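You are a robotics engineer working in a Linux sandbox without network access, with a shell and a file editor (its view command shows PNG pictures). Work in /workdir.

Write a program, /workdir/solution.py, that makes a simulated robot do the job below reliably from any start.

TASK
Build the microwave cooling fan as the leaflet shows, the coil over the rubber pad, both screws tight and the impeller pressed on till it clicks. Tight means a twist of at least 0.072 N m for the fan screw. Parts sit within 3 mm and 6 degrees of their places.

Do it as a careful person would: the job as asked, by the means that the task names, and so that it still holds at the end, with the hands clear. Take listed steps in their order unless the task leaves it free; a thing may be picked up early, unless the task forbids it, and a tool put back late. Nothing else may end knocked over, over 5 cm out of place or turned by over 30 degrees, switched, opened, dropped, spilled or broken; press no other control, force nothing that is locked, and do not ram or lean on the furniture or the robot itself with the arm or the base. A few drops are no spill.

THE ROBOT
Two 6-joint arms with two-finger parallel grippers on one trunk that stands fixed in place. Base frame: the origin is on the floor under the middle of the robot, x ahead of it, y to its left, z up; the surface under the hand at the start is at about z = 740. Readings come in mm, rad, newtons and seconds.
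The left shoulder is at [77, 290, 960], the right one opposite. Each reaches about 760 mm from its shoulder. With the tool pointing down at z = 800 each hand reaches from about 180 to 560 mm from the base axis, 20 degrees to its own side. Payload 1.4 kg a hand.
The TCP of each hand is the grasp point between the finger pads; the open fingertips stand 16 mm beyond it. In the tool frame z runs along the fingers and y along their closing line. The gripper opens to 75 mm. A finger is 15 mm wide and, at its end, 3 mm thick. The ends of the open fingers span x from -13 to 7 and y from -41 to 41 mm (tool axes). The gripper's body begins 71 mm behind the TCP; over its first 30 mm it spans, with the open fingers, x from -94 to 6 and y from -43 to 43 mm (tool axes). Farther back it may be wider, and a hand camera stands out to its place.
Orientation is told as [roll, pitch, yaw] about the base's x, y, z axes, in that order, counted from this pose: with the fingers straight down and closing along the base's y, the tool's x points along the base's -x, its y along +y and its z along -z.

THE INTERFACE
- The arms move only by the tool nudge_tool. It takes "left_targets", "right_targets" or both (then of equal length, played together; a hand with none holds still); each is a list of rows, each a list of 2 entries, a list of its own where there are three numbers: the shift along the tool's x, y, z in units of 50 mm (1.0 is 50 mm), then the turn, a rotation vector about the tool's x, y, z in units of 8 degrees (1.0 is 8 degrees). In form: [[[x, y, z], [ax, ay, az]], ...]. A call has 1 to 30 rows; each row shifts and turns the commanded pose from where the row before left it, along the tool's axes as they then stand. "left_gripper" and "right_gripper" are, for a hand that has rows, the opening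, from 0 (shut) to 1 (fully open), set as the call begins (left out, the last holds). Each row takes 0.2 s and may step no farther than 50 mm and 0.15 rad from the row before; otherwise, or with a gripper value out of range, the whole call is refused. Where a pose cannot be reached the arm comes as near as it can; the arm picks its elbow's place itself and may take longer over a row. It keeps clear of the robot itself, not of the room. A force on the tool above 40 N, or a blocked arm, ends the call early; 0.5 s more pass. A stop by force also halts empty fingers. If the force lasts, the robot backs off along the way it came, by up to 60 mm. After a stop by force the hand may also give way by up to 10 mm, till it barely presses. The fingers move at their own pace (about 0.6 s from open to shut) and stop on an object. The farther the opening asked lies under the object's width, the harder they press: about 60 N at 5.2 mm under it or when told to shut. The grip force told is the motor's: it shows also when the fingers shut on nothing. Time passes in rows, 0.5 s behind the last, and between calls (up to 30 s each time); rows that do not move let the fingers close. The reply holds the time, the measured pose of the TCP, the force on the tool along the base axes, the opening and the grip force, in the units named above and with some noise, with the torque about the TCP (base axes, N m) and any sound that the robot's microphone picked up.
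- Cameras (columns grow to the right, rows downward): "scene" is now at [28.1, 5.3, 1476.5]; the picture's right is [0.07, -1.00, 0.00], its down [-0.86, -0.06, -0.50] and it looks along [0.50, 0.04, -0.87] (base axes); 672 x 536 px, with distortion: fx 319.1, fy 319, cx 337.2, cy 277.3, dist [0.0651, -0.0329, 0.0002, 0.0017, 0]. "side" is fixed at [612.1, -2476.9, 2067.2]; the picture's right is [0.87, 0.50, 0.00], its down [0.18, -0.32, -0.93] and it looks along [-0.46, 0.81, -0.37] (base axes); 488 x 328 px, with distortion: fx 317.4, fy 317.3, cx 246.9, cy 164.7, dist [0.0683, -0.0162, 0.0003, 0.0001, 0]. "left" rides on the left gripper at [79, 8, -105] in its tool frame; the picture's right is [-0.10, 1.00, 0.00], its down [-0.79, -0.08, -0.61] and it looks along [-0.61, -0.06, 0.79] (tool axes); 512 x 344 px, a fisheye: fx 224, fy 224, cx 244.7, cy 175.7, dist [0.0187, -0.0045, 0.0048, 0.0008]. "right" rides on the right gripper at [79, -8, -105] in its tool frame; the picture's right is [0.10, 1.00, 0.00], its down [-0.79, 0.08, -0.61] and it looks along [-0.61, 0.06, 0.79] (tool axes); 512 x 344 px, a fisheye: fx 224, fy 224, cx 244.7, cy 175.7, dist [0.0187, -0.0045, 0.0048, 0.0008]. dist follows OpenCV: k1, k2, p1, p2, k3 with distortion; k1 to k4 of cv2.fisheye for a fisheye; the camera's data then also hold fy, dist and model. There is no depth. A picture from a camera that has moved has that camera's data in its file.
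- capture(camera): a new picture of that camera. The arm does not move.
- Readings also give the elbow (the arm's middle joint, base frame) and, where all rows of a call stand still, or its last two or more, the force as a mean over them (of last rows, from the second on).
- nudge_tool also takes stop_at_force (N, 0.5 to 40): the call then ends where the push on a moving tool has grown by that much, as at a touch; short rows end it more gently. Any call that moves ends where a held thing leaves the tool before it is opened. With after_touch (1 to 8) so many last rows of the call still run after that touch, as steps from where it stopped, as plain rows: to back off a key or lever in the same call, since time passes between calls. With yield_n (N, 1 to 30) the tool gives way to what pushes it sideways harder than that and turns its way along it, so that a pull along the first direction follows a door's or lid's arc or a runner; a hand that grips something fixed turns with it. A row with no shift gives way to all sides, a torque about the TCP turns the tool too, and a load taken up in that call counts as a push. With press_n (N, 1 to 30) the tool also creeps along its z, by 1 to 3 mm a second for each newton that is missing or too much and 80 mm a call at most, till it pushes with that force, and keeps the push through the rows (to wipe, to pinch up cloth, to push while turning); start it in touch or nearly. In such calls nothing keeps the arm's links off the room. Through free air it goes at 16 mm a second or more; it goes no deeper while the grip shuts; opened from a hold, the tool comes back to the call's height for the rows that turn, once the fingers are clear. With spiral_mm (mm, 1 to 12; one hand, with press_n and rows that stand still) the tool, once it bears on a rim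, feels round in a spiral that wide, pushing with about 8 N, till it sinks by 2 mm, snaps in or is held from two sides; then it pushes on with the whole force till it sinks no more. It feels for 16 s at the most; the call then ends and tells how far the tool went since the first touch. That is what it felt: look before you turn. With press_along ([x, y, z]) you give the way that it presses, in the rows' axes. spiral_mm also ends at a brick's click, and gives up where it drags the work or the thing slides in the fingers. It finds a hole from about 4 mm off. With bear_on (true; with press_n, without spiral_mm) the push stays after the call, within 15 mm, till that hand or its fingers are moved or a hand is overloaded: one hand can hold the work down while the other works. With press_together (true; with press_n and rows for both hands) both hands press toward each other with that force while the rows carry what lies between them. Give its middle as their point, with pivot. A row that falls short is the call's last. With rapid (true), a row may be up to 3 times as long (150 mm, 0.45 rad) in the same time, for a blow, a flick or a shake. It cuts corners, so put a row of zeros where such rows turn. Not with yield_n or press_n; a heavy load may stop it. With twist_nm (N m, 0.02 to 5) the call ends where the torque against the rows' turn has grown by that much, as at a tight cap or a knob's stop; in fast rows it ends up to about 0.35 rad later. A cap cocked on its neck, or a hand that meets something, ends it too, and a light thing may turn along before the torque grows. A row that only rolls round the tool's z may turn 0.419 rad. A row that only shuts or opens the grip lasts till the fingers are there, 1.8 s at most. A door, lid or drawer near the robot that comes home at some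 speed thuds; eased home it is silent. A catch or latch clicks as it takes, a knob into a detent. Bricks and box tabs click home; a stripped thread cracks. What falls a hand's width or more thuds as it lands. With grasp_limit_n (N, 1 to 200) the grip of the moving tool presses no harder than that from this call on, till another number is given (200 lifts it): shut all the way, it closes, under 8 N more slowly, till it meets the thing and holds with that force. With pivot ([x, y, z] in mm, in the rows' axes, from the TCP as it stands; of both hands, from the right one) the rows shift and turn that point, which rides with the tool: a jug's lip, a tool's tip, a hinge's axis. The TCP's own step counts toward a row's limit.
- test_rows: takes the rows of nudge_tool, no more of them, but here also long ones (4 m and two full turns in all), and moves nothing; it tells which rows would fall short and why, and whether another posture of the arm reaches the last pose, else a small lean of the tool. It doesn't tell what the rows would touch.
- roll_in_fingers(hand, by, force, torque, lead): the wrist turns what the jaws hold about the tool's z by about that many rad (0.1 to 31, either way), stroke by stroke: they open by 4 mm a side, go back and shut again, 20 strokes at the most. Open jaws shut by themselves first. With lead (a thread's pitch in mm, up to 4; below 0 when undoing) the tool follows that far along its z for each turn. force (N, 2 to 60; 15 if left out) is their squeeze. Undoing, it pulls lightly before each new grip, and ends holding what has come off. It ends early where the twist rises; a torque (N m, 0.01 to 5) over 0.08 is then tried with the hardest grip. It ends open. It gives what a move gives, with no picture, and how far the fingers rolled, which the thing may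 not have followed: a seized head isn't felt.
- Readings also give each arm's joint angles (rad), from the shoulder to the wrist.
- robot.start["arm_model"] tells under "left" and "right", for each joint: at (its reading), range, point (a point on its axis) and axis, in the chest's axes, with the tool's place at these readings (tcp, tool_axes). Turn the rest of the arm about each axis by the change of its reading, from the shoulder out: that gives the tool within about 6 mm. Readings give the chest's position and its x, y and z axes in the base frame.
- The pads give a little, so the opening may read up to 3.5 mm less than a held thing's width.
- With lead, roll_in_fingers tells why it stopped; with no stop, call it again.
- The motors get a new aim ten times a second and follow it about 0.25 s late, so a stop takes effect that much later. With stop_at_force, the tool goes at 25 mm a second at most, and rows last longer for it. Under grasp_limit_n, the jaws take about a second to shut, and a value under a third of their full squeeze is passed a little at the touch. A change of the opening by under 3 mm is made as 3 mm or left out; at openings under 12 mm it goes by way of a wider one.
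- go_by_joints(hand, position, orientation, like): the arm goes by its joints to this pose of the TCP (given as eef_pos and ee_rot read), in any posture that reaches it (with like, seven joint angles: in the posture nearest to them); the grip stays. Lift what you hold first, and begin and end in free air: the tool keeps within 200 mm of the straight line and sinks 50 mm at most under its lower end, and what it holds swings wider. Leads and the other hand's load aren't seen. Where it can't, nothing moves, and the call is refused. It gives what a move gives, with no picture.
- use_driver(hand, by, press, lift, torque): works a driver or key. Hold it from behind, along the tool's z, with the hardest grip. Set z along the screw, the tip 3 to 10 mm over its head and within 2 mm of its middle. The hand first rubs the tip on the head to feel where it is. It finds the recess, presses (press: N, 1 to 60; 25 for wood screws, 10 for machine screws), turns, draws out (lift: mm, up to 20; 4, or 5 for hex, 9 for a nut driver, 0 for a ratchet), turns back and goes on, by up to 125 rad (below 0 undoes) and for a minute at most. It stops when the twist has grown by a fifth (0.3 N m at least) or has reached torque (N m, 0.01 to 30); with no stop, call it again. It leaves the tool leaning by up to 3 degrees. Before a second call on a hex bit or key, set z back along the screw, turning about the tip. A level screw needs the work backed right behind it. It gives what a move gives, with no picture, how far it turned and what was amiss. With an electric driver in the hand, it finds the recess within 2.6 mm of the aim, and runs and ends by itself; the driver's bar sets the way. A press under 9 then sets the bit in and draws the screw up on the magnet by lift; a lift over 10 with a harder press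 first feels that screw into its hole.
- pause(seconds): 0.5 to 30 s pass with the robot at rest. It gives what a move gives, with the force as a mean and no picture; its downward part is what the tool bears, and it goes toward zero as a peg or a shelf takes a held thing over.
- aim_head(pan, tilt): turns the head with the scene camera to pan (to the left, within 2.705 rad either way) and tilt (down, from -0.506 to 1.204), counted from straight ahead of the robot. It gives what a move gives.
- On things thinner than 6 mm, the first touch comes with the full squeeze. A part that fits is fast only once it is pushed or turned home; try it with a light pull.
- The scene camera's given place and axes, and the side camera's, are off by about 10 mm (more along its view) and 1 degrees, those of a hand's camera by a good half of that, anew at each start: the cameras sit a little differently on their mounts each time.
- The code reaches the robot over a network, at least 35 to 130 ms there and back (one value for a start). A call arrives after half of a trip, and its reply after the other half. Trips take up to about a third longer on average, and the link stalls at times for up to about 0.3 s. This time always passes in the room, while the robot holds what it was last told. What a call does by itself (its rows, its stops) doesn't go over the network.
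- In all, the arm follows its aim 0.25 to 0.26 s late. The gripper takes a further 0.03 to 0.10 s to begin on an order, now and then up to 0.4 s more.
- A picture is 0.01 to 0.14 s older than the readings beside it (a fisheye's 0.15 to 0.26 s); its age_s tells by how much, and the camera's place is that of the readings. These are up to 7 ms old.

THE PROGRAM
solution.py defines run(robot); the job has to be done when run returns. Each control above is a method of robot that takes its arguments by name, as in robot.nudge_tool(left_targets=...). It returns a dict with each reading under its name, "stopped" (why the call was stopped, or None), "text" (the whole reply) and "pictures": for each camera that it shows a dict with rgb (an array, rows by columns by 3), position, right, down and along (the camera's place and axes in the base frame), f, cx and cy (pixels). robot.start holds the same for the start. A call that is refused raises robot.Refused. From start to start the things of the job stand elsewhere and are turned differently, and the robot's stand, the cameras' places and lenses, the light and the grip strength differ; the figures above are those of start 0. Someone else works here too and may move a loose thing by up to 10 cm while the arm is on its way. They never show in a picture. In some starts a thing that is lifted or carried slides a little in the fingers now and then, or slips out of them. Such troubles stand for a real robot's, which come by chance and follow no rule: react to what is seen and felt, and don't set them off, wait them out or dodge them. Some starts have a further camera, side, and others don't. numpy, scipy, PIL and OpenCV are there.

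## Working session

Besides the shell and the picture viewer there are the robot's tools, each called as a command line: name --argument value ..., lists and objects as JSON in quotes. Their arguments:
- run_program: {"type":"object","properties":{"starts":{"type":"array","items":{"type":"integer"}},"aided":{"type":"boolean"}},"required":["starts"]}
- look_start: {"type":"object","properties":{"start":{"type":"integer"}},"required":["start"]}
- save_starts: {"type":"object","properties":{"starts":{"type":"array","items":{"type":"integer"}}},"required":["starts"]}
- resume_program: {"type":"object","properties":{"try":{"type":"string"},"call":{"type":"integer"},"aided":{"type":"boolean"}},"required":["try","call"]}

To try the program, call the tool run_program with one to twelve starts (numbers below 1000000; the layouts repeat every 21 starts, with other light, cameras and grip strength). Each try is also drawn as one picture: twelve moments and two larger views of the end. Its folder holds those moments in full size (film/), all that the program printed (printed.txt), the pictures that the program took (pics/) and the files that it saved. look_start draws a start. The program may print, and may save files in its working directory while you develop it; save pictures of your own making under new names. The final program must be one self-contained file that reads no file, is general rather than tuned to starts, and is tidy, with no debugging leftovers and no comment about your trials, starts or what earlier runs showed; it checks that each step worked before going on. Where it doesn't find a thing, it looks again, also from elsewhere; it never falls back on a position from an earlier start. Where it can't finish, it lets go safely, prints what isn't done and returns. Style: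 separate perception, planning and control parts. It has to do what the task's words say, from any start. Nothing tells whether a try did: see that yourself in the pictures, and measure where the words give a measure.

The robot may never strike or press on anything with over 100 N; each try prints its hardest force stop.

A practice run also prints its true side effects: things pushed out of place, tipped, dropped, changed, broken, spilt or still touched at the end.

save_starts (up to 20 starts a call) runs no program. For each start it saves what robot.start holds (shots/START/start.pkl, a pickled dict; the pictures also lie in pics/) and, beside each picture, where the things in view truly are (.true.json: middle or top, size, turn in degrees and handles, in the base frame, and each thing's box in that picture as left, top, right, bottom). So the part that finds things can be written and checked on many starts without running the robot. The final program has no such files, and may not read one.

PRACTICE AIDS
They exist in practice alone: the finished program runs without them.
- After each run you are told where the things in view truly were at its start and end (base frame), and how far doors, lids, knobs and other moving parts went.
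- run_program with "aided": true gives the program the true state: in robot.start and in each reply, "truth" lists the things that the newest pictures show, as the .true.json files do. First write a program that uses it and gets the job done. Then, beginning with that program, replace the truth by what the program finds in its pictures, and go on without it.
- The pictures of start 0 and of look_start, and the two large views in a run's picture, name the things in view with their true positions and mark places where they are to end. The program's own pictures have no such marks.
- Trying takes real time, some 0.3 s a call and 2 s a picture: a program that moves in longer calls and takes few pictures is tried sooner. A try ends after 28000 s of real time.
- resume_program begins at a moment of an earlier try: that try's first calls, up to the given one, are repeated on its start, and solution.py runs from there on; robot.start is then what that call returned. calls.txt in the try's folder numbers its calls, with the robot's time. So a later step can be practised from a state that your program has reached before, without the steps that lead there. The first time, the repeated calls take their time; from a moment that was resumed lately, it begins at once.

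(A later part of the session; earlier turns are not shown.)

```bash
cd /workdir; cat src/24_parts.py; cat src/20_shapes.py
```

```text
POST_X = 22.5
MOTOR_Y = -2.7
POST_TOP = 72.0
PLATE_TOP = 12.0
SHANK = 13.0
SCREW_HEAD = 4.6


def base_shape():
    shape = Shape(spacing=4.0).block(list(itertools.product((-69.2, 69.2), (-56.8, 56.8), (0, PLATE_TOP))))
    shape.rectangle((-69.2, 69.2), (-56.8, 56.8), PLATE_TOP, rounding=3)
    shape.rectangle((-35.3, 35.3), (-50.9, -38.6), PLATE_TOP)
    shape.box((-11.7, 11.7), (24.7, 40.0), (PLATE_TOP, 33.3))
    for x in (-POST_X, POST_X):
        shape.cylinder(x, MOTOR_Y, (PLATE_TOP, POST_TOP), 3.95, hole=1.9)
    return shape


def ring_shape(radius, hole):
    return Shape(1.5).cylinder(0, 0, (0.5, 9.75), radius, hole)


def bridge_shape(hole):
    shape = Shape().block(list(itertools.product((-29.5, 29.5), (-9, 9), (0, 8))))
    for z in (0, 8):
        shape.rectangle((-30.5, 30.5), (-9, 9), z, rounding=5.2)
        for quarter, (x, y) in enumerate(((1, 1), (-1, 1), (-1, -1), (1, -1))):
            shape.circle(25.3 * x, 3.8 * y, z, 5.2, arc=(quarter * np.pi / 2, (quarter + 1) * np.pi / 2))
    return shape.circle(-POST_X, 0, 8, hole).circle(POST_X, 0, 8, hole)


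def rotor_shape():
    shape = Shape().circle(0, 0, 81.5, 2.2).circle(0, 0, 41, 12.4)
    for zs, radius in (((0, 13), 3), ((13, 21), 6.3), ((21, 40), 13.4), ((41, 48.5), 6.25), ((48.5, 80.6), 3.05)):
        shape.cylinder(0, 0, zs, radius)
    return shape


def stator_shape():
    shape = Shape(2.5).box((-29.5, 29.5), (-20.5, 18.3), (0, 20), rounding=1).circle(0, 0, 20, 14.6)
    for side in (-1, 1):
        shape.circle(side * POST_X, 0, 20, 4.4)
        shape.box(sorted((side * 19.2, side * 29.5)), (18.3, 42.3), (2, 18))
        shape.box(sorted((side * 16.8, side * 19.2)), (19.3, 48.8), (-4.8, 24.8))
        shape.line((side * 6.3, 25, 24.3), (side * 6.3, 42, 24.3))
    return shape.block(list(itertools.product((-16.8, 16.8), (21.3, 46.8), (-3, 24))))


def screw_shape():
    return Shape(1.2).cylinder(0, 0, (0, SHANK), 2.2).cylinder(0, 0, (SHANK, SHANK + SCREW_HEAD), 4.3)


def impeller_shape():
    shape = Shape(3.0).cylinder(0, 0, (0, 26), 11.3)
    radii, angles, heights = np.array([(11.3, -0.61, 3.3), (29.4, -0.51, 3.3), (48.1, -0.40, 3.3), (52.2, -0.16, 6.6),
                                       (52.2, 0.21, 11.8), (48.4, 0.45, 15.1), (29.4, 0.40, 15.1), (11.3, 0.35, 15.1)]).T
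    for blade in np.arange(5) * 0.4 * np.pi:
        outline = np.c_[radii * np.cos(angles + blade), radii * np.sin(angles + blade), heights]
        shape.line(*outline).block(np.vstack([outline - 1.5 * UP, outline - 2.0 * UP]))
    return shape


@dataclass(frozen=True)
class Grip:
    """Where the pads meet a part. The closing line is its x or y axis (0, 1), or any way across a round part.

    To merely bring the part nearer, a grip may be taken the other way round even if it is for one way only,
    and the line may be askew by the swivel: the part turns as the fingers shut.
    """

    point: tuple
    width: float
    axis: int = None
    cost: float = 0.0
    swivel: float = 0.0
    one_way: bool = False

    def squared(self, in_hand):
        """The part's pose in the tool's frame once the pads have centred it and squared it up."""
        axes, closing = in_hand[:3, :3], np.array([0.0, 1.0, 0.0])
        across = unit(closing - axes[1, 2] * axes[:, 2]) if self.axis is None else axes[:, self.axis]
        squaring = unit(np.cross(across * np.sign(across[1]), closing)) * np.arccos(min(abs(across[1]), 1))
        point = apply(in_hand, self.point)
        return pose(rotation(squaring), point * (1, 0, 1)) @ shift(*-point) @ in_hand


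@dataclass(frozen=True)
class Colour:
    """Ranges of brightness, redness and blueness, counted from the bare table's."""

    brightness: tuple = (-9, 9)
    redness: tuple = (-9, 9)
    blueness: tuple = (-9, 9)


BARE = Colour((-0.45, 0.3), (-0.05, 0.06), (-0.07, 0.055))
STEEL = Colour((-0.5, 9), (-0.18, 0), (0.12, 0.32))
IRON = Colour((-1.4, 0), (-0.18, 0.02), (0.08, 0.35))
GREY = Colour((-1.6, 9), (-0.16, 0.04), (0.04, 0.3))
CREAM = Colour((0.1, 9), (-0.16, 0), (0.05, 0.19))
BLACK = Colour((-9, -0.95), (-0.2, 0.15), (-0.1, 0.4))
BLUE = Colour(blueness=(0.33, 9))
RED = Colour(redness=(0.33, 9), blueness=(-0.15, 9))
WOOD = Colour((-0.8, 0.4), (0.08, 0.3), (-0.45, -0.1))
YELLOW = Colour(blueness=(-9, -0.3))


@dataclass(frozen=True)
class Patch:
    """A part's colour as seen from above, at which height it shows, and over which range of the part's y."""

    colour: Colour
    height: float
    ys: tuple = (-99, 99)


@dataclass(eq=False)
class Part:
    """A kind of part. Its origin is the middle of its underside, where it meets its guide."""

    name: str
    shape: Shape
    patches: tuple
    grips: tuple = ()
    period: float = 0.0
    mass: float = 0.01
    soft: bool = False
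    rest: np.ndarray = field(default_factory=lambda: np.eye(4))

    @property
    def keyed(self):
        """Whether it has to be turned the right way to fit."""
        return self.period >= np.pi


BRIDGE_GRIPS = (Grip((0, 0, 4), 18, axis=1, swivel=1.0), Grip((0, 0, 4), 61, axis=0, cost=0.5))
RING_GRIPS = (Grip((0, 0, 5), 14),)

BASE = Part("base", base_shape(), (Patch(STEEL, PLATE_TOP),), period=2 * np.pi)
GROMMET = Part("grommet", ring_shape(8.9, 4.4), (Patch(BLACK, 6),), (Grip((0, 0, 5), 18),), soft=True)
SPACER = Part("spacer", ring_shape(6.8, 4.55), (Patch(YELLOW, 6),), RING_GRIPS)
COLLAR = Part("collar", ring_shape(6.9, 3.5), (Patch(RED, 6),), RING_GRIPS)
FLAT_BRIDGE = Part("flat bridge", bridge_shape(4.5).circle(0, 0, 8, 5.6).circle(0, 0, 8, 3.4), (Patch(STEEL, 7),),
                   BRIDGE_GRIPS, np.pi, 0.03)
BLUE_BRIDGE = Part("blue bridge", bridge_shape(2.9).cylinder(0, 0, (8, 12), 7.8, hole=3.2), (Patch(BLUE, 7),),
                   BRIDGE_GRIPS, np.pi, 0.03)
ROTOR = Part("rotor", rotor_shape(), (Patch(GREY, 28), Patch(GREY, 37)), (Grip((0, 0, 60), 6),), mass=0.08)
STATOR = Part("stator", stator_shape(), (Patch(IRON, 20, (-21, 18)), Patch(YELLOW, 27, (23, 45))),
              (Grip((0, 7, 11), 59, axis=0), Grip((0, 13.2, 11), 67.3, axis=1, cost=2.0)), 2 * np.pi, 0.3,
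              rest=shift(0, 0, 2.8) @ turn(0, 0.135))
SCREW = Part("screw", screw_shape(), (Patch(GREY, 4),), (Grip((0, 0, 16.5), 8.6, axis=1, swivel=1.5, one_way=True),),
             rest=shift(0, 0, 3.6) @ turn(1, 1.38) @ shift(0, 0, -9))
IMPELLER = Part("impeller", impeller_shape(), (Patch(CREAM, 10),), (Grip((0, 0, 23), 22.6),), 0.4 * np.pi, 0.03)


@dataclass(frozen=True)
class Slot:
    """A part's place: what guides it in, its x on the base, its height where it meets the guide and when home."""

    part: Part
    guide: Part
    x: float
    entry: float
    seat: float

    @property
    def frame(self):
        return shift(self.x, MOTOR_Y, self.seat)


def on_both_posts(part, guide, entry, seat):
    return [Slot(part, guide, x, entry, seat) for x in (-POST_X, POST_X)]


SHAFT_TOP = 99.3
BRIDGE_TOP = 76.0
SCREW_HOME = 61.6
THREAD_PITCH = 0.8
LEAFLET = [
    *on_both_posts(GROMMET, BASE, POST_TOP, 12),
    Slot(FLAT_BRIDGE, BASE, 0, POST_TOP, 22),
    *on_both_posts(SPACER, BASE, POST_TOP, 30),
    Slot(ROTOR, FLAT_BRIDGE, 0, 30, 17.8),
    Slot(STATOR, BASE, 0, POST_TOP, 39),
    *on_both_posts(SPACER, BASE, POST_TOP, 58),
    Slot(BLUE_BRIDGE, ROTOR, 0, SHAFT_TOP, 68),
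    *on_both_posts(SCREW, BLUE_BRIDGE, BRIDGE_TOP, 66),
    Slot(COLLAR, ROTOR, 0, SHAFT_TOP, 80),
    Slot(IMPELLER, ROTOR, 0, SHAFT_TOP, 90),
]


@dataclass(eq=False)
class Thing:
    """One part, where it is thought to be."""

    part: Part
    frame: np.ndarray

    @property
    def middle(self):
        return apply(self.frame, self.part.shape.ball[0])

    @property
    def radius(self):
        return self.part.shape.ball[1]

    @property
    def upright(self):
        """A frame in the thing, at its middle, with the axes of the room."""
        return pose(self.frame[:3, :3].T, self.part.shape.ball[0])

    def swung(self, angles):
        """Twists of the thing about the vertical through its middle."""
        return self.upright @ turn(2, angles) @ inverse(self.upright)

# ======================================================================
# Shapes
# ======================================================================

class Shape:
    """A rigid thing as a camera or a finger meets it: sampled edges and solid pieces."""

    def __init__(self, spacing=2.0):
        self.spacing = spacing
        self.points = np.empty((0, 3))
        self.tangents = np.empty((0, 3))
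        self.blocks = []
        self.cylinders = []
        self.hulls = []

    def _add_edge(self, points, tangents):
        self.points = np.vstack([self.points, points])
        self.tangents = np.vstack([self.tangents, np.broadcast_to(tangents, points.shape)])

    def line(self, *corners):
        corners = np.array(corners, float)
        for start, end in zip(corners, corners[1:]):
            self._add_edge(between(start, end, self.spacing), unit(end - start))
        return self

    def circle(self, x, y, z, radius, arc=(0, 2 * np.pi)):
        angles = between(*np.array(arc)[:, None], min(self.spacing / radius, 0.5))[:, 0]
        across = np.c_[np.cos(angles), np.sin(angles), 0 * angles]
        self._add_edge(radius * across + (x, y, z), np.cross(UP, across))
        return self

    def rectangle(self, xs, ys, z, rounding=0.0):
        (x0, x1), (y0, y1), r = xs, ys, rounding
        for y in ys:
            self.line((x0 + r, y, z), (x1 - r, y, z))
        for x in xs:
            self.line((x, y0 + r, z), (x, y1 - r, z))
        return self

    def block(self, corners):
        """A convex solid without edges of its own."""
        self.blocks.append(np.unique(ConvexHull(corners).equations.round(6), axis=0))
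        self.hulls.append(np.array(corners, float))
        return self

    def box(self, xs, ys, zs, rounding=0.0):
        self.block(list(itertools.product(xs, ys, zs)))
        self.rectangle(xs, ys, zs[0], rounding).rectangle(xs, ys, zs[1], rounding)
        if not rounding:
            for x, y in itertools.product(xs, ys):
                self.line((x, y, zs[0]), (x, y, zs[1]))
        return self

    def cylinder(self, x, y, zs, radius, hole=0.0):
        self.cylinders.append((x, y, *zs, radius))
        self.hulls.append(np.array([(x + radius * np.cos(a), y + radius * np.sin(a), z) for a in np.arange(12) * np.pi / 6 for z in zs]))
        self.circle(x, y, zs[0], radius).circle(x, y, zs[1], radius)
        return self.circle(x, y, zs[1], hole) if hole else self

    def edges(self, eye):
        """Points and tangents of all edges, with the cylinders' outlines as seen from the eye."""
        points = [self.points]
        for x, y, low, high, radius in self.cylinders:
            toward = eye[:2] - (x, y)
            spread = np.arccos(radius / max(norm(toward), 1.01 * radius))
            for angle in np.arctan2(toward[1], toward[0]) + np.array([-spread, spread]):
                side = (x + radius * np.cos(angle), y + radius * np.sin(angle))
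                points.append(between(np.r_[side, low], np.r_[side, high], self.spacing))
        points = np.vstack(points)
        return points, np.vstack([self.tangents, np.tile(UP, (len(points) - len(self.points), 1))])

    def hides(self, eye, points, grown=-0.15):
        """Which points a solid hides from the eye."""
        ways = eye - points
        ways[np.abs(ways) < 1e-9] = 1e-9
        hidden = np.zeros(len(points), bool)
        for planes in self.blocks:
            rate = ways @ planes[:, :3].T + 1e-12
            cross = (grown - planes[:, 3] - points @ planes[:, :3].T) / rate
            hidden |= np.where(rate < 0, cross, 0).max(1, initial=0) < np.where(rate > 0, cross, 1).min(1, initial=1)
        flat = (ways[:, :2] ** 2).sum(1)
        for x, y, low, high, radius in self.cylinders:
            offsets = points[:, :2] - (x, y)
            middle = -(offsets * ways[:, :2]).sum(1) / flat
            half = np.sqrt(np.maximum(middle ** 2 - ((offsets ** 2).sum(1) - (radius + grown) ** 2) / flat, 0))
            ends = np.sort((np.array([low - grown, high + grown]) - points[:, 2:]) / ways[:, 2:], axis=1)
            hidden |= (np.maximum(np.maximum(middle - half, ends[:, 0]), 0)
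                       < np.minimum(np.minimum(middle + half, ends[:, 1]), 1))
        return hidden

    def distance(self, points):
        """A lower bound of each point's distance from the solids; below zero inside them."""
        out = np.full(points.shape[:-1], np.inf)
        for planes in self.blocks:
            out = np.minimum(out, (points @ planes[:, :3].T + planes[:, 3]).max(-1))
        for x, y, low, high, radius in self.cylinders:
            along = np.maximum(low - points[..., 2], points[..., 2] - high)
            out = np.minimum(out, np.maximum(np.hypot(points[..., 0] - x, points[..., 1] - y) - radius, along))
        return out

    @cached_property
    def ball(self):
        """The middle and the radius of a ball that holds the shape."""
        middle = (self.points.min(0) + self.points.max(0)) / 2
        return middle, norm(self.points - middle).max()

    @cached_property
    def skin(self):
        """Points all over the solids' surfaces."""
        low, high = self.points.min(0), self.points.max(0)
        grid = lattice(1.25, *(high - low) / 2 + 1) + (low + high) / 2
        return grid[np.abs(self.distance(grid) + 0.3) < 0.7]

    @cached_property
    def facets(self):
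        """Points and normals on the cylinders, one for each square mm."""
        out = []
        for x, y, low, high, radius in self.cylinders:
            for angle in np.linspace(0, 2 * np.pi, round(2 * np.pi * radius), endpoint=False):
                u, v = np.cos(angle), np.sin(angle)
                out += [(x + radius * u, y + radius * v, z, u, v, 0) for z in np.arange(low + 0.5, high)]
            out += [(x + u, y + v, z, 0, 0, way) for u, v in lattice(1, radius, radius)
                    if np.hypot(u, v) < radius for z, way in ((low, -1), (high, 1))]
        return np.hsplit(np.array(out), 2)


def between(start, end, spacing):
    count = max(1, int(round(norm(end - start) / spacing)))
    return start + (np.arange(count)[:, None] + 0.5) / count * (end - start)
```

```bash
cd /workdir; cat src/45_bench.py
```

```text
# ======================================================================
# Perception: what stands where
# ======================================================================

class Bench:
    """What is known of the bench: the base with what is built on it, the loose parts and all else."""

    SEARCH_ORDER = (STATOR, IMPELLER, BLUE_BRIDGE, ROTOR, FLAT_BRIDGE, COLLAR, SPACER, GROMMET, SCREW)
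    LANDMARKS = (BLUE_BRIDGE, FLAT_BRIDGE, COLLAR, SPACER, GROMMET)
    LEAST_SCORE, GOOD_FIT = 0.1, 0.58

    def __init__(self):
        self.base = None
        self.built = []
        self.loose = []
        self.vacated = []
        self.clutter = np.zeros(BENCH.size, np.float32)
        self.bare = np.zeros(BENCH.size, bool)

    @property
    def assembly(self):
        return [self.base] + [Thing(thing.part, self.base.frame @ thing.frame) for thing in self.built]

    @property
    def things(self):
        return self.assembly + self.loose

    @property
    def top(self):
        """How high the assembly stands over the table."""
        return max(apply(thing.frame, thing.part.shape.points)[:, 2].max() for thing in self.assembly) - TABLE_Z

    def relief(self, without=None, lenient=False):
        """What the hands must clear. Lenient: whatever unknown lies close round the thing left out is taken as low."""
        clutter = self.clutter.copy()
        if lenient:
            clutter[(norm(BENCH.centres() - without.middle[:2]) < without.radius + 25) & (clutter < TABLE_Z + 33)] = 0
        return Relief([thing for thing in self.things if thing is not without], clutter, without)

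    def foreseen(self, part):
        """The bench as it will be when the last part of this kind is due."""
        due = max(index for index, slot in enumerate(LEAFLET) if slot.part is part)
        later = copy.copy(self)
        later.built = [Thing(slot.part, slot.frame) for slot in LEAFLET[:due]]
        later.loose = [thing for thing in self.loose if any(slot.part is thing.part for slot in LEAFLET[due:])]
        return later

    def entry(self, slot):
        """Where a part's origin meets its guide as that truly stands, in the base's frame."""
        point = apply(slot.frame, (slot.entry - slot.seat) * UP)
        for thing, its_slot in zip(self.built, LEAFLET):
            if thing.part is slot.guide:
                return apply(thing.frame @ inverse(its_slot.frame), point)
        return point

    def missing(self, part):
        """How many parts of this kind are neither built in nor known on the bench."""
        return sum(slot.part is part for slot in LEAFLET) - sum(thing.part is part for thing in self.things)

    def sight(self, picture, thing, held=None):
        """A thing in a picture, with the hand and whatever else may hide it."""
        camera = picture.camera
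        screens = [(Hand.shape(round(picture.opening)), picture.tool)]
        way = thing.middle - camera[:3, 3]
        for other in self.things + [held] * (held is not None):
            offset = other.middle - camera[:3, 3]
            aside = norm(offset - way * np.clip(offset @ way / (way @ way), 0, 1))
            if aside < thing.radius + other.radius and (other.part is not thing.part or norm(offset - way) > 8):
                screens.append((other.part.shape, other.frame))
        return Sight(picture, thing.part.shape, camera, screens)

    def best_sights(self, pictures, thing, count):
        """The sights that show most of a thing, and from nearest."""
        distances = [norm(picture.camera[:3, 3] - thing.middle) for picture in pictures]
        sights = [(self.sight(picture, thing), d) for picture, d in zip(pictures, distances) if d < 560]
        shown = np.array([len(sight.edges(thing.frame)[0]) for sight, _ in sights])
        merits = shown / np.array([d for _, d in sights]) ** 2
        return [sights[i][0] for i in np.argsort(-merits)[:count] if shown[i] > max(0.5 * shown.max(), 12)]

    def scout_base(self, sight):
        """Fits the base to one picture, however far off the arm's calibration may be."""
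        near = Chart.around(self.base.middle, 145)
        frame = search(BASE, BASE.rest, [sight.picture], [sight.picture.clear], near, 1, np.arange(0, np.pi, 0.1))[0][1]
        way = unit(frame[:3, 3] - sight.camera[:3, 3])
        steps = np.vstack([lattice(2.5, 8, 8, 0) + depth * way for depth in (-20, 0, 20)])
        return max((locate([sight], frame @ turn(2, flip), steps, spread(10, 0.06), turn(2, [-0.05, 0, 0.05]),
                           (6, 5, 4, 3, 2, 2, 1.5, 1.5)) for flip in (0, np.pi)), key=lambda fit: fit.quality)

    def base_sightings(self, fits):
        """Those fits of the base, each with its sight, that are good and agree with its heading."""
        return [Sighting(sight.picture, self.base, inverse(sight.camera) @ fit.frame, 1.5 * fit.covariance) for sight, fit in fits
                if fit.quality > self.GOOD_FIT and abs(wrap(heading(fit.frame) - heading(self.base.frame))) < 0.5]

    def find_base(self, pictures):
        """Finds the base wherever it stands. Returns its sightings, by which the arms may be calibrated."""
        rough = search(BASE, BASE.rest, pictures, [p.clear for p in pictures], BENCH, 1, np.arange(0, np.pi, 0.3))[0][1]
        former, self.base = self.base, Thing(BASE, rough)
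        fits = [(sight, self.scout_base(sight)) for sight in self.best_sights(pictures, self.base, 14)]
        best = max((fit for _, fit in fits if fit.quality > self.GOOD_FIT), key=lambda fit: fit.quality * np.sqrt(fit.count), default=None)
        if best is None:
            self.base = former
            raise Failed("the fan's base is not to be seen")
        self.base.frame = planar(*best.frame[:2, 3], heading(best.frame))
        return self.base_sightings(fits)

    def refine(self, pictures, reach):
        """Calibrates the arms by the base and by the small flat parts, each sought this far from its place."""
        fits = []
        for sight in self.best_sights(pictures, self.base, 24):
            fit = locate([sight], self.base.frame, lattice(2, reach, reach, 0), spread(8, 0.04), reaches=(5, 4, 3, 2, 1.5, 1.5))
            fits.append((sight, fit if fit.quality > self.GOOD_FIT or self.loose else self.scout_base(sight)))
        sightings = self.base_sightings(fits)
        for thing in [thing for thing in self.loose if thing.part in self.LANDMARKS]:
            for sight in self.best_sights(pictures, thing, 7):
                fit = locate([sight], thing.frame, lattice(1.5, 5, 5, 0), spread((4, 4, 0.1), (1e-3, 1e-3, 0.05)))
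                way = inverse(fit.frame) @ sight.camera[:, 3]
                covariance = spread(0.003 * norm(way), 1.0)
                covariance[:3, :3] += 0.01 * np.outer(way[:3], way[:3])
                if fit.quality > 0.5:
                    sightings.append(Sighting(sight.picture, thing, inverse(sight.camera) @ fit.frame, covariance))
        if sightings:
            calibrate(sightings)

    def find(self, part, pictures, chart=BENCH, rests=None, ignored=()):
        """Adds those of the missing parts of a kind that the pictures show."""
        masks = [picture.beside([*self.things, *ignored]) for picture in pictures]
        rated = []
        for rest in rests or [part.rest]:
            for score, frame in search(part, rest, pictures, masks, chart, self.missing(part) + 5):
                thing = Thing(part, frame)
                sights = self.best_sights(pictures, thing, 4) if score > self.LEAST_SCORE else []
                if sights:
                    quality = self.settle(thing, sights)
                    misled = sum(gone.part is part and norm(gone.middle - thing.middle) < 15 for gone in self.vacated)
                    rated.append((0.5 * score + quality - 0.02 * misled, thing))
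                    DBG.append((part.name,score,quality,thing)) #DBG
        for merit, thing in sorted(rated, key=lambda pair: -pair[0]):
            if merit > 0.58 and self.missing(part) and all(norm(thing.middle - other.middle) > 9 for other in self.things):
                self.loose.append(thing)

    @staticmethod
    def settle(thing, sights):
        """Fits a thing that lies on the table to its sights. Returns how well they show it, each by itself."""
        if thing.part is SCREW:
            shines = sorted(locate_screw([sight], thing, 5)[1] for sight in sights)
            thing.frame = locate_screw(sights, thing, 6)[0]
            return 0.38 + 0.02 * min(shines[-2:][0] + 5, 0)
        tilt, swing = 0.12 if thing.part is STATOR else 1e-3, 4 / thing.radius * (thing.part.period > 0)
        turns = thing.swung(np.unique(np.array([-0.7, 0, 0.7]) * swing))
        doubt = spread((3, 3, 0.5 + 30 * tilt), (tilt, tilt, swing + 1e-3), thing.upright)
        steps = lattice(2, 8, 8, 4) + 2 * UP if thing.part is STATOR else lattice(1.5, 5, 5, 0)
        thing.frame = locate(sights, thing.frame, steps, doubt, turns, (4, 3, 3, 2, 2, 1.5)).frame
        return np.mean([fit_pose([sight], thing.frame, spread(1.5, 1e-3), (3, 2, 1.5)).quality for sight in sights])

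    def survey(self, pictures):
        """Finds the missing parts, and maps what else stands about."""
        for part in self.SEARCH_ORDER:
            if self.missing(part):
                self.find(part, pictures)
        self.clutter, self.bare = map_clutter(pictures, self.things)

    def remove(self, thing):
        """Notes that a loose thing is no longer where it was."""
        self.loose.remove(thing)
        self.vacated.append(Thing(thing.part, thing.frame))
        self.bare |= norm(BENCH.centres() - thing.middle[:2]) < thing.radius + 6

    def resight(self, thing, picture, reach):
        """A loose thing's pose by a close picture, sought this far from where it was; or None if it is not there."""
        sight, large = self.sight(picture, thing), thing.radius > 20
        if thing.part is SCREW:
            frame, shine = locate_screw([sight], thing, reach, HEADINGS if reach > 5 else np.arange(-2, 3) * 0.15)
            seen('resight screw', sight, Fit(frame,0,shine/60,0), thing.frame) #DBG
            return frame if shine > 9 else None
        tilt = 0.05 if thing.part is STATOR else 0.012 if large else 1e-3
        swing = 0.1 * (thing.part.period > 0)
        doubt = spread((4, 4, 3 if large else 0.5), (tilt, tilt, swing + 1e-3), thing.upright)
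        turns = thing.swung(np.unique(swing * lattice(0.5, reach / 8 + 0.5)))
        fit = locate([sight], thing.frame, lattice(1 + (reach > 12), reach, reach, 0), doubt, turns)
        seen('resight '+thing.part.name, sight, fit, thing.frame, 'colour %.2f'%colour_shown(sight, Thing(thing.part, fit.frame))) #DBG
        likeness = 0.2 if thing.part is FLAT_BRIDGE else colour_shown(sight, Thing(thing.part, fit.frame))
        if fit.quality < max(0.36 if large else 0.28, 0.57 - 0.6 * likeness):
            return None
        point = thing.part.grips[0].point
        sunk = (apply(thing.frame, point) - apply(fit.frame, point))[2]
        return along_ray(fit.frame, picture.camera[:3, 3], sunk * (thing.part is not STATOR), point)

    def follow(self, thing, picture, reaches=(4,)):
        """Betters a loose thing's pose, seeking it ever farther. Returns whether it is there."""
        for reach in reaches:
            frame = self.resight(thing, picture, reach)
            if frame is not None:
                thing.frame = frame
                return True
        return False

    def sight_base(self, picture, held=None):
        """The base's pose as this picture shows it, with the arm's error at that posture; or None."""
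        sight = self.sight(picture, self.base, held)
        fit = locate([sight], self.base.frame, lattice(1.5, 6, 6, 0), spread(4, 0.02), reaches=(5, 4, 3, 2, 2, 1.5, 1.5))
        seen('base', sight, fit, self.base.frame) #DBG
        if fit.quality < 0.42 or fit.count < 40:
            return None
        self.base.frame = planar(*fit.frame[:2, 3], heading(fit.frame))
        return fit.frame

    def sight_built(self, picture, base, thing, held=None):
        """Follows a built part within its play. Returns how much of the part's colour shows."""
        frame = base @ thing.frame
        sight = self.sight(picture, Thing(thing.part, frame), held)
        play = spread((0.3, 0.3, 0.1), (1e-3, 1e-3, 1e-3 + 0.02 * thing.part.keyed))
        fit = fit_pose([sight], frame, play, (3, 2, 2, 1.5, 1.5))
        colour = colour_shown(sight, Thing(thing.part, fit.frame))
        seen('built '+thing.part.name, sight, fit, frame, 'colour %.2f'%colour) #DBG
        if fit.quality > 0.5:
            thing.frame = inverse(base) @ fit.frame
        return colour

    def shows_last_built(self, picture):
        """Whether a picture shows the colour of the part last put in; None if it does not show the base."""
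        base = self.sight_base(picture)
        return None if base is None else bool(self.sight_built(picture, base, self.built[-1]) > 0.05)


def colour_shown(sight, thing):
    """How much of a thing's visible skin has one of its colours."""
    picture, shape = sight.picture, thing.part.shape
    points = shape.skin[::1 + len(shape.skin) // 1500]
    points = points[~shape.hides(apply(inverse(thing.frame), sight.camera[:3, 3]), points, -1.1)]
    pixels = picture.project(apply(inverse(sight.camera) @ thing.frame, points))
    columns, rows = np.rint(pixels[picture.inside(pixels)]).astype(int).T
    shares = np.maximum.reduce([picture.share(patch.colour) for patch in thing.part.patches])[rows, columns]
    clear = picture.clear[rows, columns]
    return (shares * clear / 255).sum() / (clear.sum() + 5)


@dataclass(eq=False)
class Load:
    """A part in a hand, with its pose in the tool's frame and the pose from which it was taken up."""

    part: Part
    grip: Grip
    in_hand: np.ndarray
    origin: np.ndarray

    @property
    def least_opening(self):
        """An opening under which the pads cannot be holding the part."""
        return max(1.8, 0.7 * self.grip.width - 4)

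    def at(self, tool):
        return Thing(self.part, tool @ self.in_hand)

    @property
    def points(self):
        skin = self.part.shape.skin
        return apply(self.in_hand, skin[::1 + len(skin) // 400])

    def resight(self, picture):
        """Follows the part where it has slid or swung between the pads. Its distance is not taken from the picture."""
        camera, down = picture.arm.calibration.mount, unit(-picture.tool[2, :3] * (1, 0, 1))
        sight = Sight(picture, self.part.shape, camera, [(Hand.shape(round(picture.opening, 1)), np.eye(4))])
        pivot = pose(self.in_hand[:3, :3].T @ np.c_[np.cross((0, 1, 0), down), (0, 1, 0), down], self.grip.point)
        swing = 0.008 if self.part.shape.ball[1] < 11 else 0.04
        doubt = spread((0.4, 0.2, 1.2), (0.008, swing, 0.008), pivot)
        ray = np.r_[unit(apply(inverse(self.in_hand), camera[:3, 3]) - self.grip.point), 0, 0, 0]
        loose = doubt + 4 * np.outer(ray, ray)
        swings = pivot @ turn(1, np.arange(-2, 3) * 1.7 * swing) @ inverse(pivot)
        fit = fit_pose([sight], self.in_hand, loose, (3, 2, 2, 1.5, 1.5))
        overhang = (-(self.points - apply(self.in_hand, self.grip.point)) @ down).max()
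        slid = locate([sight], self.in_hand, np.arange(-2, overhang + 6)[:, None] * down, loose, swings)
        best = slid if slid.quality > max(fit.quality + 0.15, 0.5) else fit
        twist, weights = to_twist(inverse(self.in_hand) @ best.frame), np.linalg.solve(doubt, ray)
        before = self.in_hand #DBG
        self.in_hand = self.in_hand @ from_twist(twist - ray * (weights @ twist) / (weights @ ray))
        seen('held '+self.part.name, sight, replace(best,frame=self.in_hand), before, 'slid' if best is slid else '', self.in_hand[:3,3]) #DBG

    def tip_is_hidden(self, picture):
        """Whether the blue bridge shows in the place of a held screw's tip, which is then in the hole."""
        points = apply(inverse(picture.arm.calibration.mount) @ self.in_hand, np.arange(1.0, 3.6, 0.5)[:, None] * UP)
        columns, rows = np.rint(picture.project(points)).astype(int).T
        say('    tip blue', picture.share(BLUE)[rows, columns]) #DBG
        return picture.share(BLUE)[rows, columns].mean() > 80

    def settle_screw(self, picture):
        """Finds how a screw has skewed as the pads took its head. The bare table must lie behind it."""
        tool, head = picture.tool, shift(*self.grip.point)
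        across = unit(np.cross((0, 1, 0), self.in_hand[:3, 2]))
        axes = head @ pose(self.in_hand[:3, :3].T @ np.c_[across, np.cross(self.in_hand[:3, 2], across), self.in_hand[:3, 2]])
        leans, slides = lattice(0.04, 0.33, 0), lattice(0.4, 1.3, 0.5, 2.1)
        frames = [tool @ self.in_hand @ axes @ from_twist(np.r_[0, 0, 0, lean, 0]) @ inverse(axes) for lean in leans]
        penalties = (norm(leans / 0.15) ** 2)[:, None] + norm(slides / (0.8, 0.4, 1.2)) ** 2
        sight = Sight(picture, SCREW.shape, picture.camera)
        frame, shine = locate_steel([sight], frames, slides @ (tool @ self.in_hand @ axes)[:3, :3].T, 0.3 * penalties)
        seen('settled screw', sight, Fit(frame,0,shine/60,0), tool @ self.in_hand, 'lean', rotation_vector((inverse(tool@self.in_hand@axes)@frame@axes)[:3,:3])) #DBG
        self.in_hand = inverse(tool) @ frame
```

```bash
cd /workdir; cat src/50_plan.py
```

```text
# ======================================================================
# Planning: free space
# ======================================================================

class Relief:
    """The heights of all that stands on the bench, to keep the hands clear of it."""

    # Grades of clearance: the room (mm) round the fingers and round the hand's casing.
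    GRADES = ((1.5, 5.0), (3.0, 8.0), (5.0, 12.0), (8.0, 16.0))
    PENALTY = np.array([np.inf, 3.0, 1.2, 0.3, 0.0])

    def __init__(self, things, clutter, vacated=None):
        self.heights = clutter.copy()
        for thing in things:
            points = apply(thing.frame, thing.part.shape.skin)
            np.maximum.at(self.heights, BENCH.cells(points), points[:, 2].astype(np.float32))
        if vacated is not None:
            footprint = np.zeros(BENCH.size, np.uint8)
            cells = BENCH.cells(apply(vacated.frame, vacated.part.shape.skin))
            footprint[cells] = 1
            self.heights[footprint > 0] = 0

    @lru_cache(maxsize=12)
    def widened(self, room):
        return cv2.dilate(self.heights, BENCH.disc(room + 0.6))

    def clears(self, points, room):
        return (points[..., 2] > self.widened(room)[BENCH.cells(points)] + room / 4).all(-1)

    def grade(self, tools, opening):
        """From 0, where the hand would hit something, to 4, where it has ample room."""
        fingers, casing = apply(tools, Hand.finger_points(round(opening))), apply(tools, Hand.casing_points())
        above = casing[..., 2].min(-1) - TABLE_Z
        return sum(self.clears(fingers, near) & self.clears(casing, far) & (above > far) for near, far in self.GRADES)


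SHOULDER = np.eye(6)[1]
FOLDED = (-0.14, 2.06, 1.12, np.pi / 2, 0.0)


def joint_line(start, end):
    return np.linspace(start, end, 3 + int(np.abs(end - start).max() / 0.05))


def straight(calibration, start, end):
    """Joint angles along a straight line of the hand, or None where it is out of reach."""
    twist = to_twist(inverse(start) @ end)
    shares = np.linspace(0, 1, 3 + int(max(norm(twist[:3]), 300 * norm(twist[3:])) / 8))
    path, margins = calibration.joints(np.array([blend(start, end, share) for share in shares]))
    return path if margins.min() > 0.01 else None


def raised(calibration, tool, height):
    """The pose this much higher: straight up as far as that is in easy reach, and the rest by the shoulder."""
    shares = np.linspace(1, 0, 9)
    joints, margins = calibration.joints(np.array([moved(tool, share * height * UP) for share in shares]))
    k = np.argmax(margins >= min(margins[-1], 0.07))
    return calibration.tool(joints[k] + SHOULDER * (1 - shares[k]) * height / calibration.kinematics.jacobian(joints[k])[2, 1])


def plan_transit(calibration, relief, start, end, opening, load=None):
    """A way from one posture to another that keeps the hand and its load over everything, or else the highest way."""
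    def is_free(path, grade, room):
        tools = calibration.tool(path)
        points = apply(tools, Hand.finger_points(round(opening))[::9] if load is None else load.points)
        return (calibration.kinematics.margin(path).min() > least_margin and relief.grade(tools, opening).min() >= grade
                and relief.clears(points, room).all() and points[..., 2].min() > TABLE_Z + room)

    def ways(detour):
        for first, second in sorted(itertools.product((0.0, 0.08, 0.16, 0.28, 0.45), repeat=2), key=sum):
            stops = [start, start - first * SHOULDER, *detour, end - second * SHOULDER, end]
            up, *across, down = (joint_line(*pair) for pair in zip(stops, stops[1:]))
            yield up, np.vstack(across), down

    least_margin = min(0.015, *calibration.kinematics.margin(np.array([start, end]))) - 0.008
    folded = [np.r_[np.clip(q[0], -0.9, 0.9), FOLDED] for q in (start, end)]
    for (grade, room), detour in itertools.product(((4, 14.0), (2, 8.0), (1, 2.0)), ([], folded)):
        for up, across, down in ways(detour):
            if is_free(across, grade, room) and (grade == 1 or is_free(np.vstack([up[1:], down[:-1]]), 1, 2.0)):
                return np.vstack([up, across, down])
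    say('    NO FREE WAY') #DBG
    return np.vstack(max(ways(folded), key=lambda way: np.minimum(calibration.kinematics.margin(way[1]), 0).sum() * 1e3
                         + calibration.tool(way[1])[:, 2, 3].min()))


def plan_view(arm, target, relief, distance, earlier=()):
    """A posture in which the camera looks at the target, as unlike the earlier postures as may be; or None."""
    tools = (turn(2, HEADINGS)[:, None] @ turn(1, np.arange(-1.0, 0.4, 0.15)) @ TOOL_DOWN).reshape(-1, 4, 4)
    sight = unit(np.array([-0.2, 0.0, 1.0]))
    tools[:, :3, 3] = target - apply(tools, arm.calibration.mount[:3, 3] + distance * sight)
    joints, margins = arm.calibration.joints(tools)
    costs = 2 + 2 * (tools[:, 2, :3] @ sight) + 0.1 * norm(joints - arm.joints) + 0.03 / np.maximum(margins, 0.01)
    if len(earlier):
        costs -= np.minimum(norm((joints[:, None] - earlier) * (2, 1, 1, 1, 1, 0.5)).min(1), 1.5)
    usable = (margins > 0.08) & (Hand.lowest(tools, Hand.FULL_OPENING) > TABLE_Z + 35)
    if usable.any():
        usable[usable] = relief.grade(moved(tools[usable], -20 * UP), Hand.FULL_OPENING) == 4
    return joints[usable][costs[usable].argmin()] if usable.any() else None


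# ======================================================================
# Planning: grasps
# ======================================================================

@dataclass
class Grasp:
    """How a hand takes a thing: the thing's pose in the tool's frame, and how wide the fingers come."""

    arm: object
    thing: Thing
    grip: Grip
    in_hand: np.ndarray
    on_table: bool = False
    askew: float = 0.0
    opening: float = 0.0
    cost: float = 0.0

    @property
    def tool(self):
        return self.thing.frame @ inverse(self.in_hand)

    @property
    def bend(self):
        return self.arm.kinematics.bend(self.arm.calibration.joints(self.tool)[0])

    @property
    def span(self):
        """How wide the thing is between the open fingers."""
        points = apply(self.in_hand, self.thing.part.shape.skin)
        return 2 * np.abs(points[np.abs(points[:, 0]) < 10, 1]).max() if self.askew else self.grip.width

    @property
    def held(self):
        """The thing's pose in the tool's frame once the fingers are shut."""
        return self.grip.squared(self.in_hand) if self.askew else self.in_hand


@dataclass
class Transfer:
    """A grasp and the pose to which it brings the thing: into its slot, or to a better place on the table.

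    A grasp without a grip drags the thing there.
    """

    grasp: Grasp
    goal: np.ndarray
    cost: float
    relay: bool = False


PITCHES = np.r_[-0.8, -0.76, np.arange(-0.7, 0.75, 0.1)]
MOST_TILT = 0.83
PICK_HOVER = 32.0
PLACE_HOVER = 20.0
RELEASE_ROOM = 7.0
DRAG = 45.0
HANDY_SPOT = np.array([340.0, 0.0])


def closing_lines(frame, grip, rough):
    """The ways in which the pads may close."""
    if grip.axis is None:
        lines = np.c_[np.cos(HEADINGS), np.sin(HEADINGS)] @ frame[:3, :2].T
    else:
        lines = frame[:3, grip.axis] * np.array([[1]] if grip.one_way and not rough else [[1], [-1]])
    return lines[np.abs(lines[:, 2]) < 0.45]


def list_grasps(arm, thing, rough):
    grasps = []
    for grip in thing.part.grips:
        for askew, line in itertools.product(lattice(0.25, grip.swivel * rough)[:, 0], closing_lines(thing.frame, grip, rough)):
            line = apply(turn(2, askew), line)
            down = unit(line * line[2] - UP)
            point = thing.middle if askew else apply(thing.frame, grip.point)
            tools = pose(np.c_[np.cross(line, down), line, down], point) @ turn(1, PITCHES) @ shift(*-Hand.PAD)
            depths = TABLE_Z - Hand.lowest(tools, grip.width)
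            grasps += [Grasp(arm, thing, grip, inverse(moved(tool, depth * UP * (depth > -2))) @ thing.frame, depth > -2, askew)
                       for tool, depth in zip(tools, depths)]
    return grasps


def posture_cost(arm, tools, rise, precise=False):
    """What speaks against these poses of the hand, each with the line above it; infinite if out of reach."""
    joints, margins = arm.calibration.joints(tools)
    above, margins_above = arm.calibration.joints(moved(tools, rise * UP))
    margins = np.minimum(margins, margins_above)
    tilt = np.arccos(np.clip(-tools[..., 2, 2], -1, 1))
    stretch = np.maximum(1 - np.minimum(arm.kinematics.bend(joints), arm.kinematics.bend(above)) / 0.7, 0)
    wrung = np.maximum(np.abs(joints[..., 5]) - 1.6, 0)
    costs = 0.04 / np.maximum(margins, 0.025) + tilt ** 2 + (16 if precise else 4) * stretch ** 2 + 20 * wrung ** 2 + mishap_cost(arm, joints)
    return np.where(margins > 0.025, costs, np.inf), joints


def mishap_cost(arm, joints):
    """Grows for postures like those in which something has gone wrong."""
    return sum(2.5 * np.exp(-norm((joints - mishap) / (0.15, 0.3, 0.5, 0.4, 0.4, 0.6)) ** 2) for mishap in arm.mishaps)


def usable_grasps(arm, thing, relief, rough=False):
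    """The grasps that this arm reaches, each with the opening that leaves most room."""
    usable = []
    for (grip, askew), group in itertools.groupby(list_grasps(arm, thing, rough), lambda grasp: (grasp.grip, grasp.askew)):
        grasps = list(group)
        tools = thing.frame @ inverse(np.array([grasp.in_hand for grasp in grasps]))
        costs = posture_cost(arm, tools, PICK_HOVER)[0] + grip.cost + abs(askew)
        near = np.flatnonzero(np.isfinite(costs))
        if len(near):
            openings = np.minimum(grasps[0].span + np.array([22, 15, 10]), Hand.FULL_OPENING)
            penalties = np.array([Relief.PENALTY[relief.grade(moved(tools[near], 2 * UP), opening)] for opening in openings])
            usable += [replace(grasps[i], opening=openings[each.argmin()], cost=costs[i] + each.min())
                       for i, each in zip(near, penalties.T) if np.isfinite(each.min())]
    return usable


def plan_transfer(grasps, goals, relief, rise, goal_costs=0.0, precise=False):
    """The best pair of a grasp, all being by one arm, and a goal pose of the thing; or None."""
    if not grasps:
        return None
    tools = goals @ inverse(np.array([grasp.held for grasp in grasps]))[:, None]
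    costs, joints = posture_cost(grasps[0].arm, tools, rise, precise)
    costs += np.array([grasp.cost for grasp in grasps])[:, None] + goal_costs
    if precise:
        tilts = np.arccos(np.clip(-tools[..., 2, 2], -1, 1))
        steep = np.maximum(tilts - 0.45, 0) * (grasps[0].thing.part is not SCREW)
        costs += np.where(tilts < MOST_TILT, 0.6 * np.cos(joints[..., 5]) ** 2 + 18 * steep ** 2, np.inf)
    widths = np.array([grasp.grip.width for grasp in grasps])
    best = Transfer(None, None, np.inf)
    order = np.argsort(costs, axis=None)[:3000]
    for batch in np.array_split(order, 1 + len(order) // 100):
        rows, columns = np.unravel_index(batch, costs.shape)
        totals = costs[rows, columns]
        if not totals[0] < best.cost:
            break
        for width in set(widths[rows[np.isfinite(totals)]]):
            same = (widths[rows] == width) & np.isfinite(totals)
            opening = min(width + RELEASE_ROOM, Hand.FULL_OPENING)
            grades = relief.grade(moved(tools[rows[same], columns[same]], 4 * UP), opening)
            totals[same] += Relief.PENALTY[grades] * (0.6 if precise else 1)
        k = totals.argmin()
        if totals[k] < best.cost:
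            best = Transfer(grasps[rows[k]], goals[columns[k]], totals[k])
    return best if best.grasp else None


def plan_fitting(grasps, slot, bench, relief):
    """The best way to bring a thing straight into its slot, or None."""
    angles = np.arange(0, 2 * np.pi - 0.01, slot.part.period) if slot.part.keyed else HEADINGS
    rise = bench.top + PLACE_HOVER - slot.seat
    return plan_transfer(grasps, bench.base.frame @ slot.frame @ turn(2, angles), relief, rise, precise=True)


def free_spots(bench, relief, radius, count):
    """Roomy places on the bare table that both arms reach well."""
    centres = BENCH.centres()
    room = depth_inside(bench.bare & (relief.heights == 0)) - radius
    costs = norm(centres - HANDY_SPOT) / 120 - np.minimum(room, 45) / 15 + 100 * (room < 12)
    spots = []
    for _ in range(count):
        spots.append(centres[np.unravel_index(costs.argmin(), costs.shape)])
        costs[norm(centres - spots[-1]) < 110] = np.inf
    return spots


def lying(part, spot, yaw):
    """A part at rest on the table with its middle over this spot."""
    thing = Thing(part, planar(0, 0, yaw) @ part.rest)
    return Thing(part, moved(thing.frame, np.r_[spot - thing.middle[:2], 0]))


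def present_grasp(arm):
    return Grasp(arm, arm.load.at(arm.tool), arm.load.grip, arm.load.in_hand)


def plan_parking(arm, bench):
    """A pose on the bare table for the load of this arm, or else the place from which it was taken."""
    part, relief = arm.load.part, bench.relief()
    spots = free_spots(bench, relief, part.shape.ball[1], 3)
    goals = np.array([lying(part, spot, yaw).frame for spot in spots for yaw in HEADINGS])
    transfer = plan_transfer([present_grasp(arm)], goals, relief, PICK_HOVER)
    return transfer.goal if transfer else arm.load.origin


def plan_relay(grasp_sets, arms, bench, relief, slot):
    """The best way to set a thing down where it is easier to bring into its slot, or None."""
    part, goals, goal_costs = slot.part, [], []
    is_round = not part.keyed and lean(part.rest) < 1
    for spot in free_spots(bench, relief, part.shape.ball[1], 2):
        for index, yaw in enumerate(HEADINGS):
            thing = lying(part, spot, yaw)
            if index == 0 or not is_round:
                onward = cheapest(plan_fitting(usable_grasps(arm, thing, relief), slot, bench, relief) for arm in arms)
            goals.append(thing.frame)
            goal_costs.append(2 * onward.cost if onward else 24.0)
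    best = cheapest(plan_transfer(grasps, np.array(goals), relief, PICK_HOVER, np.array(goal_costs)) for grasps in grasp_sets)
    return best and replace(best, relay=True, cost=0.5 * best.cost + 0.7)


def plan_drag(arm, thing, relief):
    """The best way to pull a small thing nearer with the shut fingers, set down behind it; or None."""
    outward, skin = unit((thing.middle - arm.kinematics.root) * (1, 1, 0)), apply(thing.frame, thing.part.shape.skin)
    pulls = np.linspace(0, DRAG, 4)[:, None] * outward
    if thing.radius > 35 or not relief.clears(skin + UP - pulls[1:, None], 3.0).all():
        return None
    far_side = ((skin - thing.middle) @ outward).max()
    behind = planar(*(thing.middle + (far_side + 7) * outward)[:2], np.arctan2(outward[1], outward[0]))
    tools = behind @ turn(1, -np.arange(0.4, 1.0, 0.05))[:, None] @ turn(2, HEADINGS) @ TOOL_DOWN @ shift(0, 0, -Hand.TIP)
    tools = tools.reshape(-1, 4, 4)
    tools[:, 2, 3] += TABLE_Z - Hand.lowest(tools, 0)
    joints, margins = arm.calibration.joints(tools)
    grades = np.min([relief.grade(moved(tools, 2 * UP - pull), 0) for pull in pulls], 0)
    costs = 0.1 / np.maximum(margins, 0.015) + tools[:, 2, 2] + Relief.PENALTY[grades] + mishap_cost(arm, joints)
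    costs[margins < 0.015] = np.inf
    if np.isfinite(costs.min()):
        grasp = Grasp(arm, thing, None, inverse(tools[costs.argmin()]) @ thing.frame, on_table=True)
        return Transfer(grasp, moved(thing.frame, -pulls[-1]), costs.min(), relay=True)
    return None


def plan_gathering(arms, bench):
    """A drag for a part that is out of easy reach, or will be once the assembly has grown; or None."""
    for thing in bench.loose:
        relief = bench.foreseen(thing.part).relief(thing, lenient=True)
        grasps = (grasp for arm in arms for grasp in usable_grasps(arm, thing, relief, rough=True))
        if not any(grasp.cost < 4.5 and grasp.bend > 0.55 for grasp in grasps):
            transfer = cheapest(plan_drag(arm, thing, bench.relief(thing, lenient=True)) for arm in arms)
            if transfer:
                return transfer
    return None


def plan_clearing(arms, bench, thing, reach):
    """The best way to move aside a heavier loose part that lies within this reach of a thing, or None."""
    points = apply(thing.frame, thing.part.shape.skin[::5])
    for other in bench.loose:
        if other.part.mass > thing.part.mass and other.part.shape.distance(apply(inverse(other.frame), points)).min() < reach:
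            relief, slot = bench.relief(other, lenient=True), next(slot for slot in LEAFLET if slot.part is other.part)
            transfer = plan_relay([usable_grasps(arm, other, relief, rough=True) for arm in arms], arms, bench, relief, slot)
            if transfer:
                return transfer
    return None


def plan_taking(arms, bench, things, slot, detours):
    """The best way to bring one of these things into the slot, or to a better place unless it has had its detours; or None."""
    options = []
    for lenient, relay in itertools.product((False, True), repeat=2):
        for thing in things:
            relief = bench.relief(thing, lenient)
            sets = [usable_grasps(arm, thing, relief, rough=relay) for arm in arms]
            best = (plan_relay(sets, arms, bench, relief, slot) if relay and any(sets) else
                    cheapest(plan_fitting(grasps, slot, bench, relief) for grasps in sets))
            options.append(best and replace(best, cost=best.cost + lenient + 1.5 * detours * relay))
        if cheapest(options) and cheapest(options).cost < 2.2 + 1.5 * relay + lenient:
            break
    return cheapest(options)


def plan_fetch(arms, bench, slot, detours):
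    """The best next move toward filling a slot, or None. What lies on the part is moved off it first."""
    things = [thing for thing in bench.loose if thing.part is slot.part]
    return (cheapest(plan_clearing(arms, bench, thing, 1.0) for thing in things)
            or plan_taking(arms, bench, things, slot, detours)
            or cheapest(plan_drag(arm, thing, bench.relief(thing, lenient=True)) for arm in arms for thing in things)
            or cheapest(plan_clearing(arms, bench, thing, 50.0) for thing in things))


def cheapest(transfers):
    return min(filter(None, transfers), key=lambda transfer: transfer.cost, default=None)


def least_seen(arm, bench, pictures):
    """The place on this arm's side of the bench where one more picture adds most."""
    centres = BENCH.centres()
    sharpness = np.sqrt(BENCH.fuse(pictures, [picture.clear for picture in pictures], BARE, 1)[1])
    table = (cv2.blur(bench.bare.astype(np.float32), (41, 41)) > 0.4) & (norm(centres - bench.base.middle[:2]) < 440)
    own = table & (centres[..., 1] * np.sign(arm.kinematics.root[1]) > -20)
    gain = cv2.blur(own * np.maximum(1 - sharpness, 0) ** 2, (111, 111))
    gain[~own | (norm(centres - arm.kinematics.root[:2]) > 640)] = 0
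    return np.r_[centres[np.unravel_index(gain.argmax(), gain.shape)], TABLE_Z]
```

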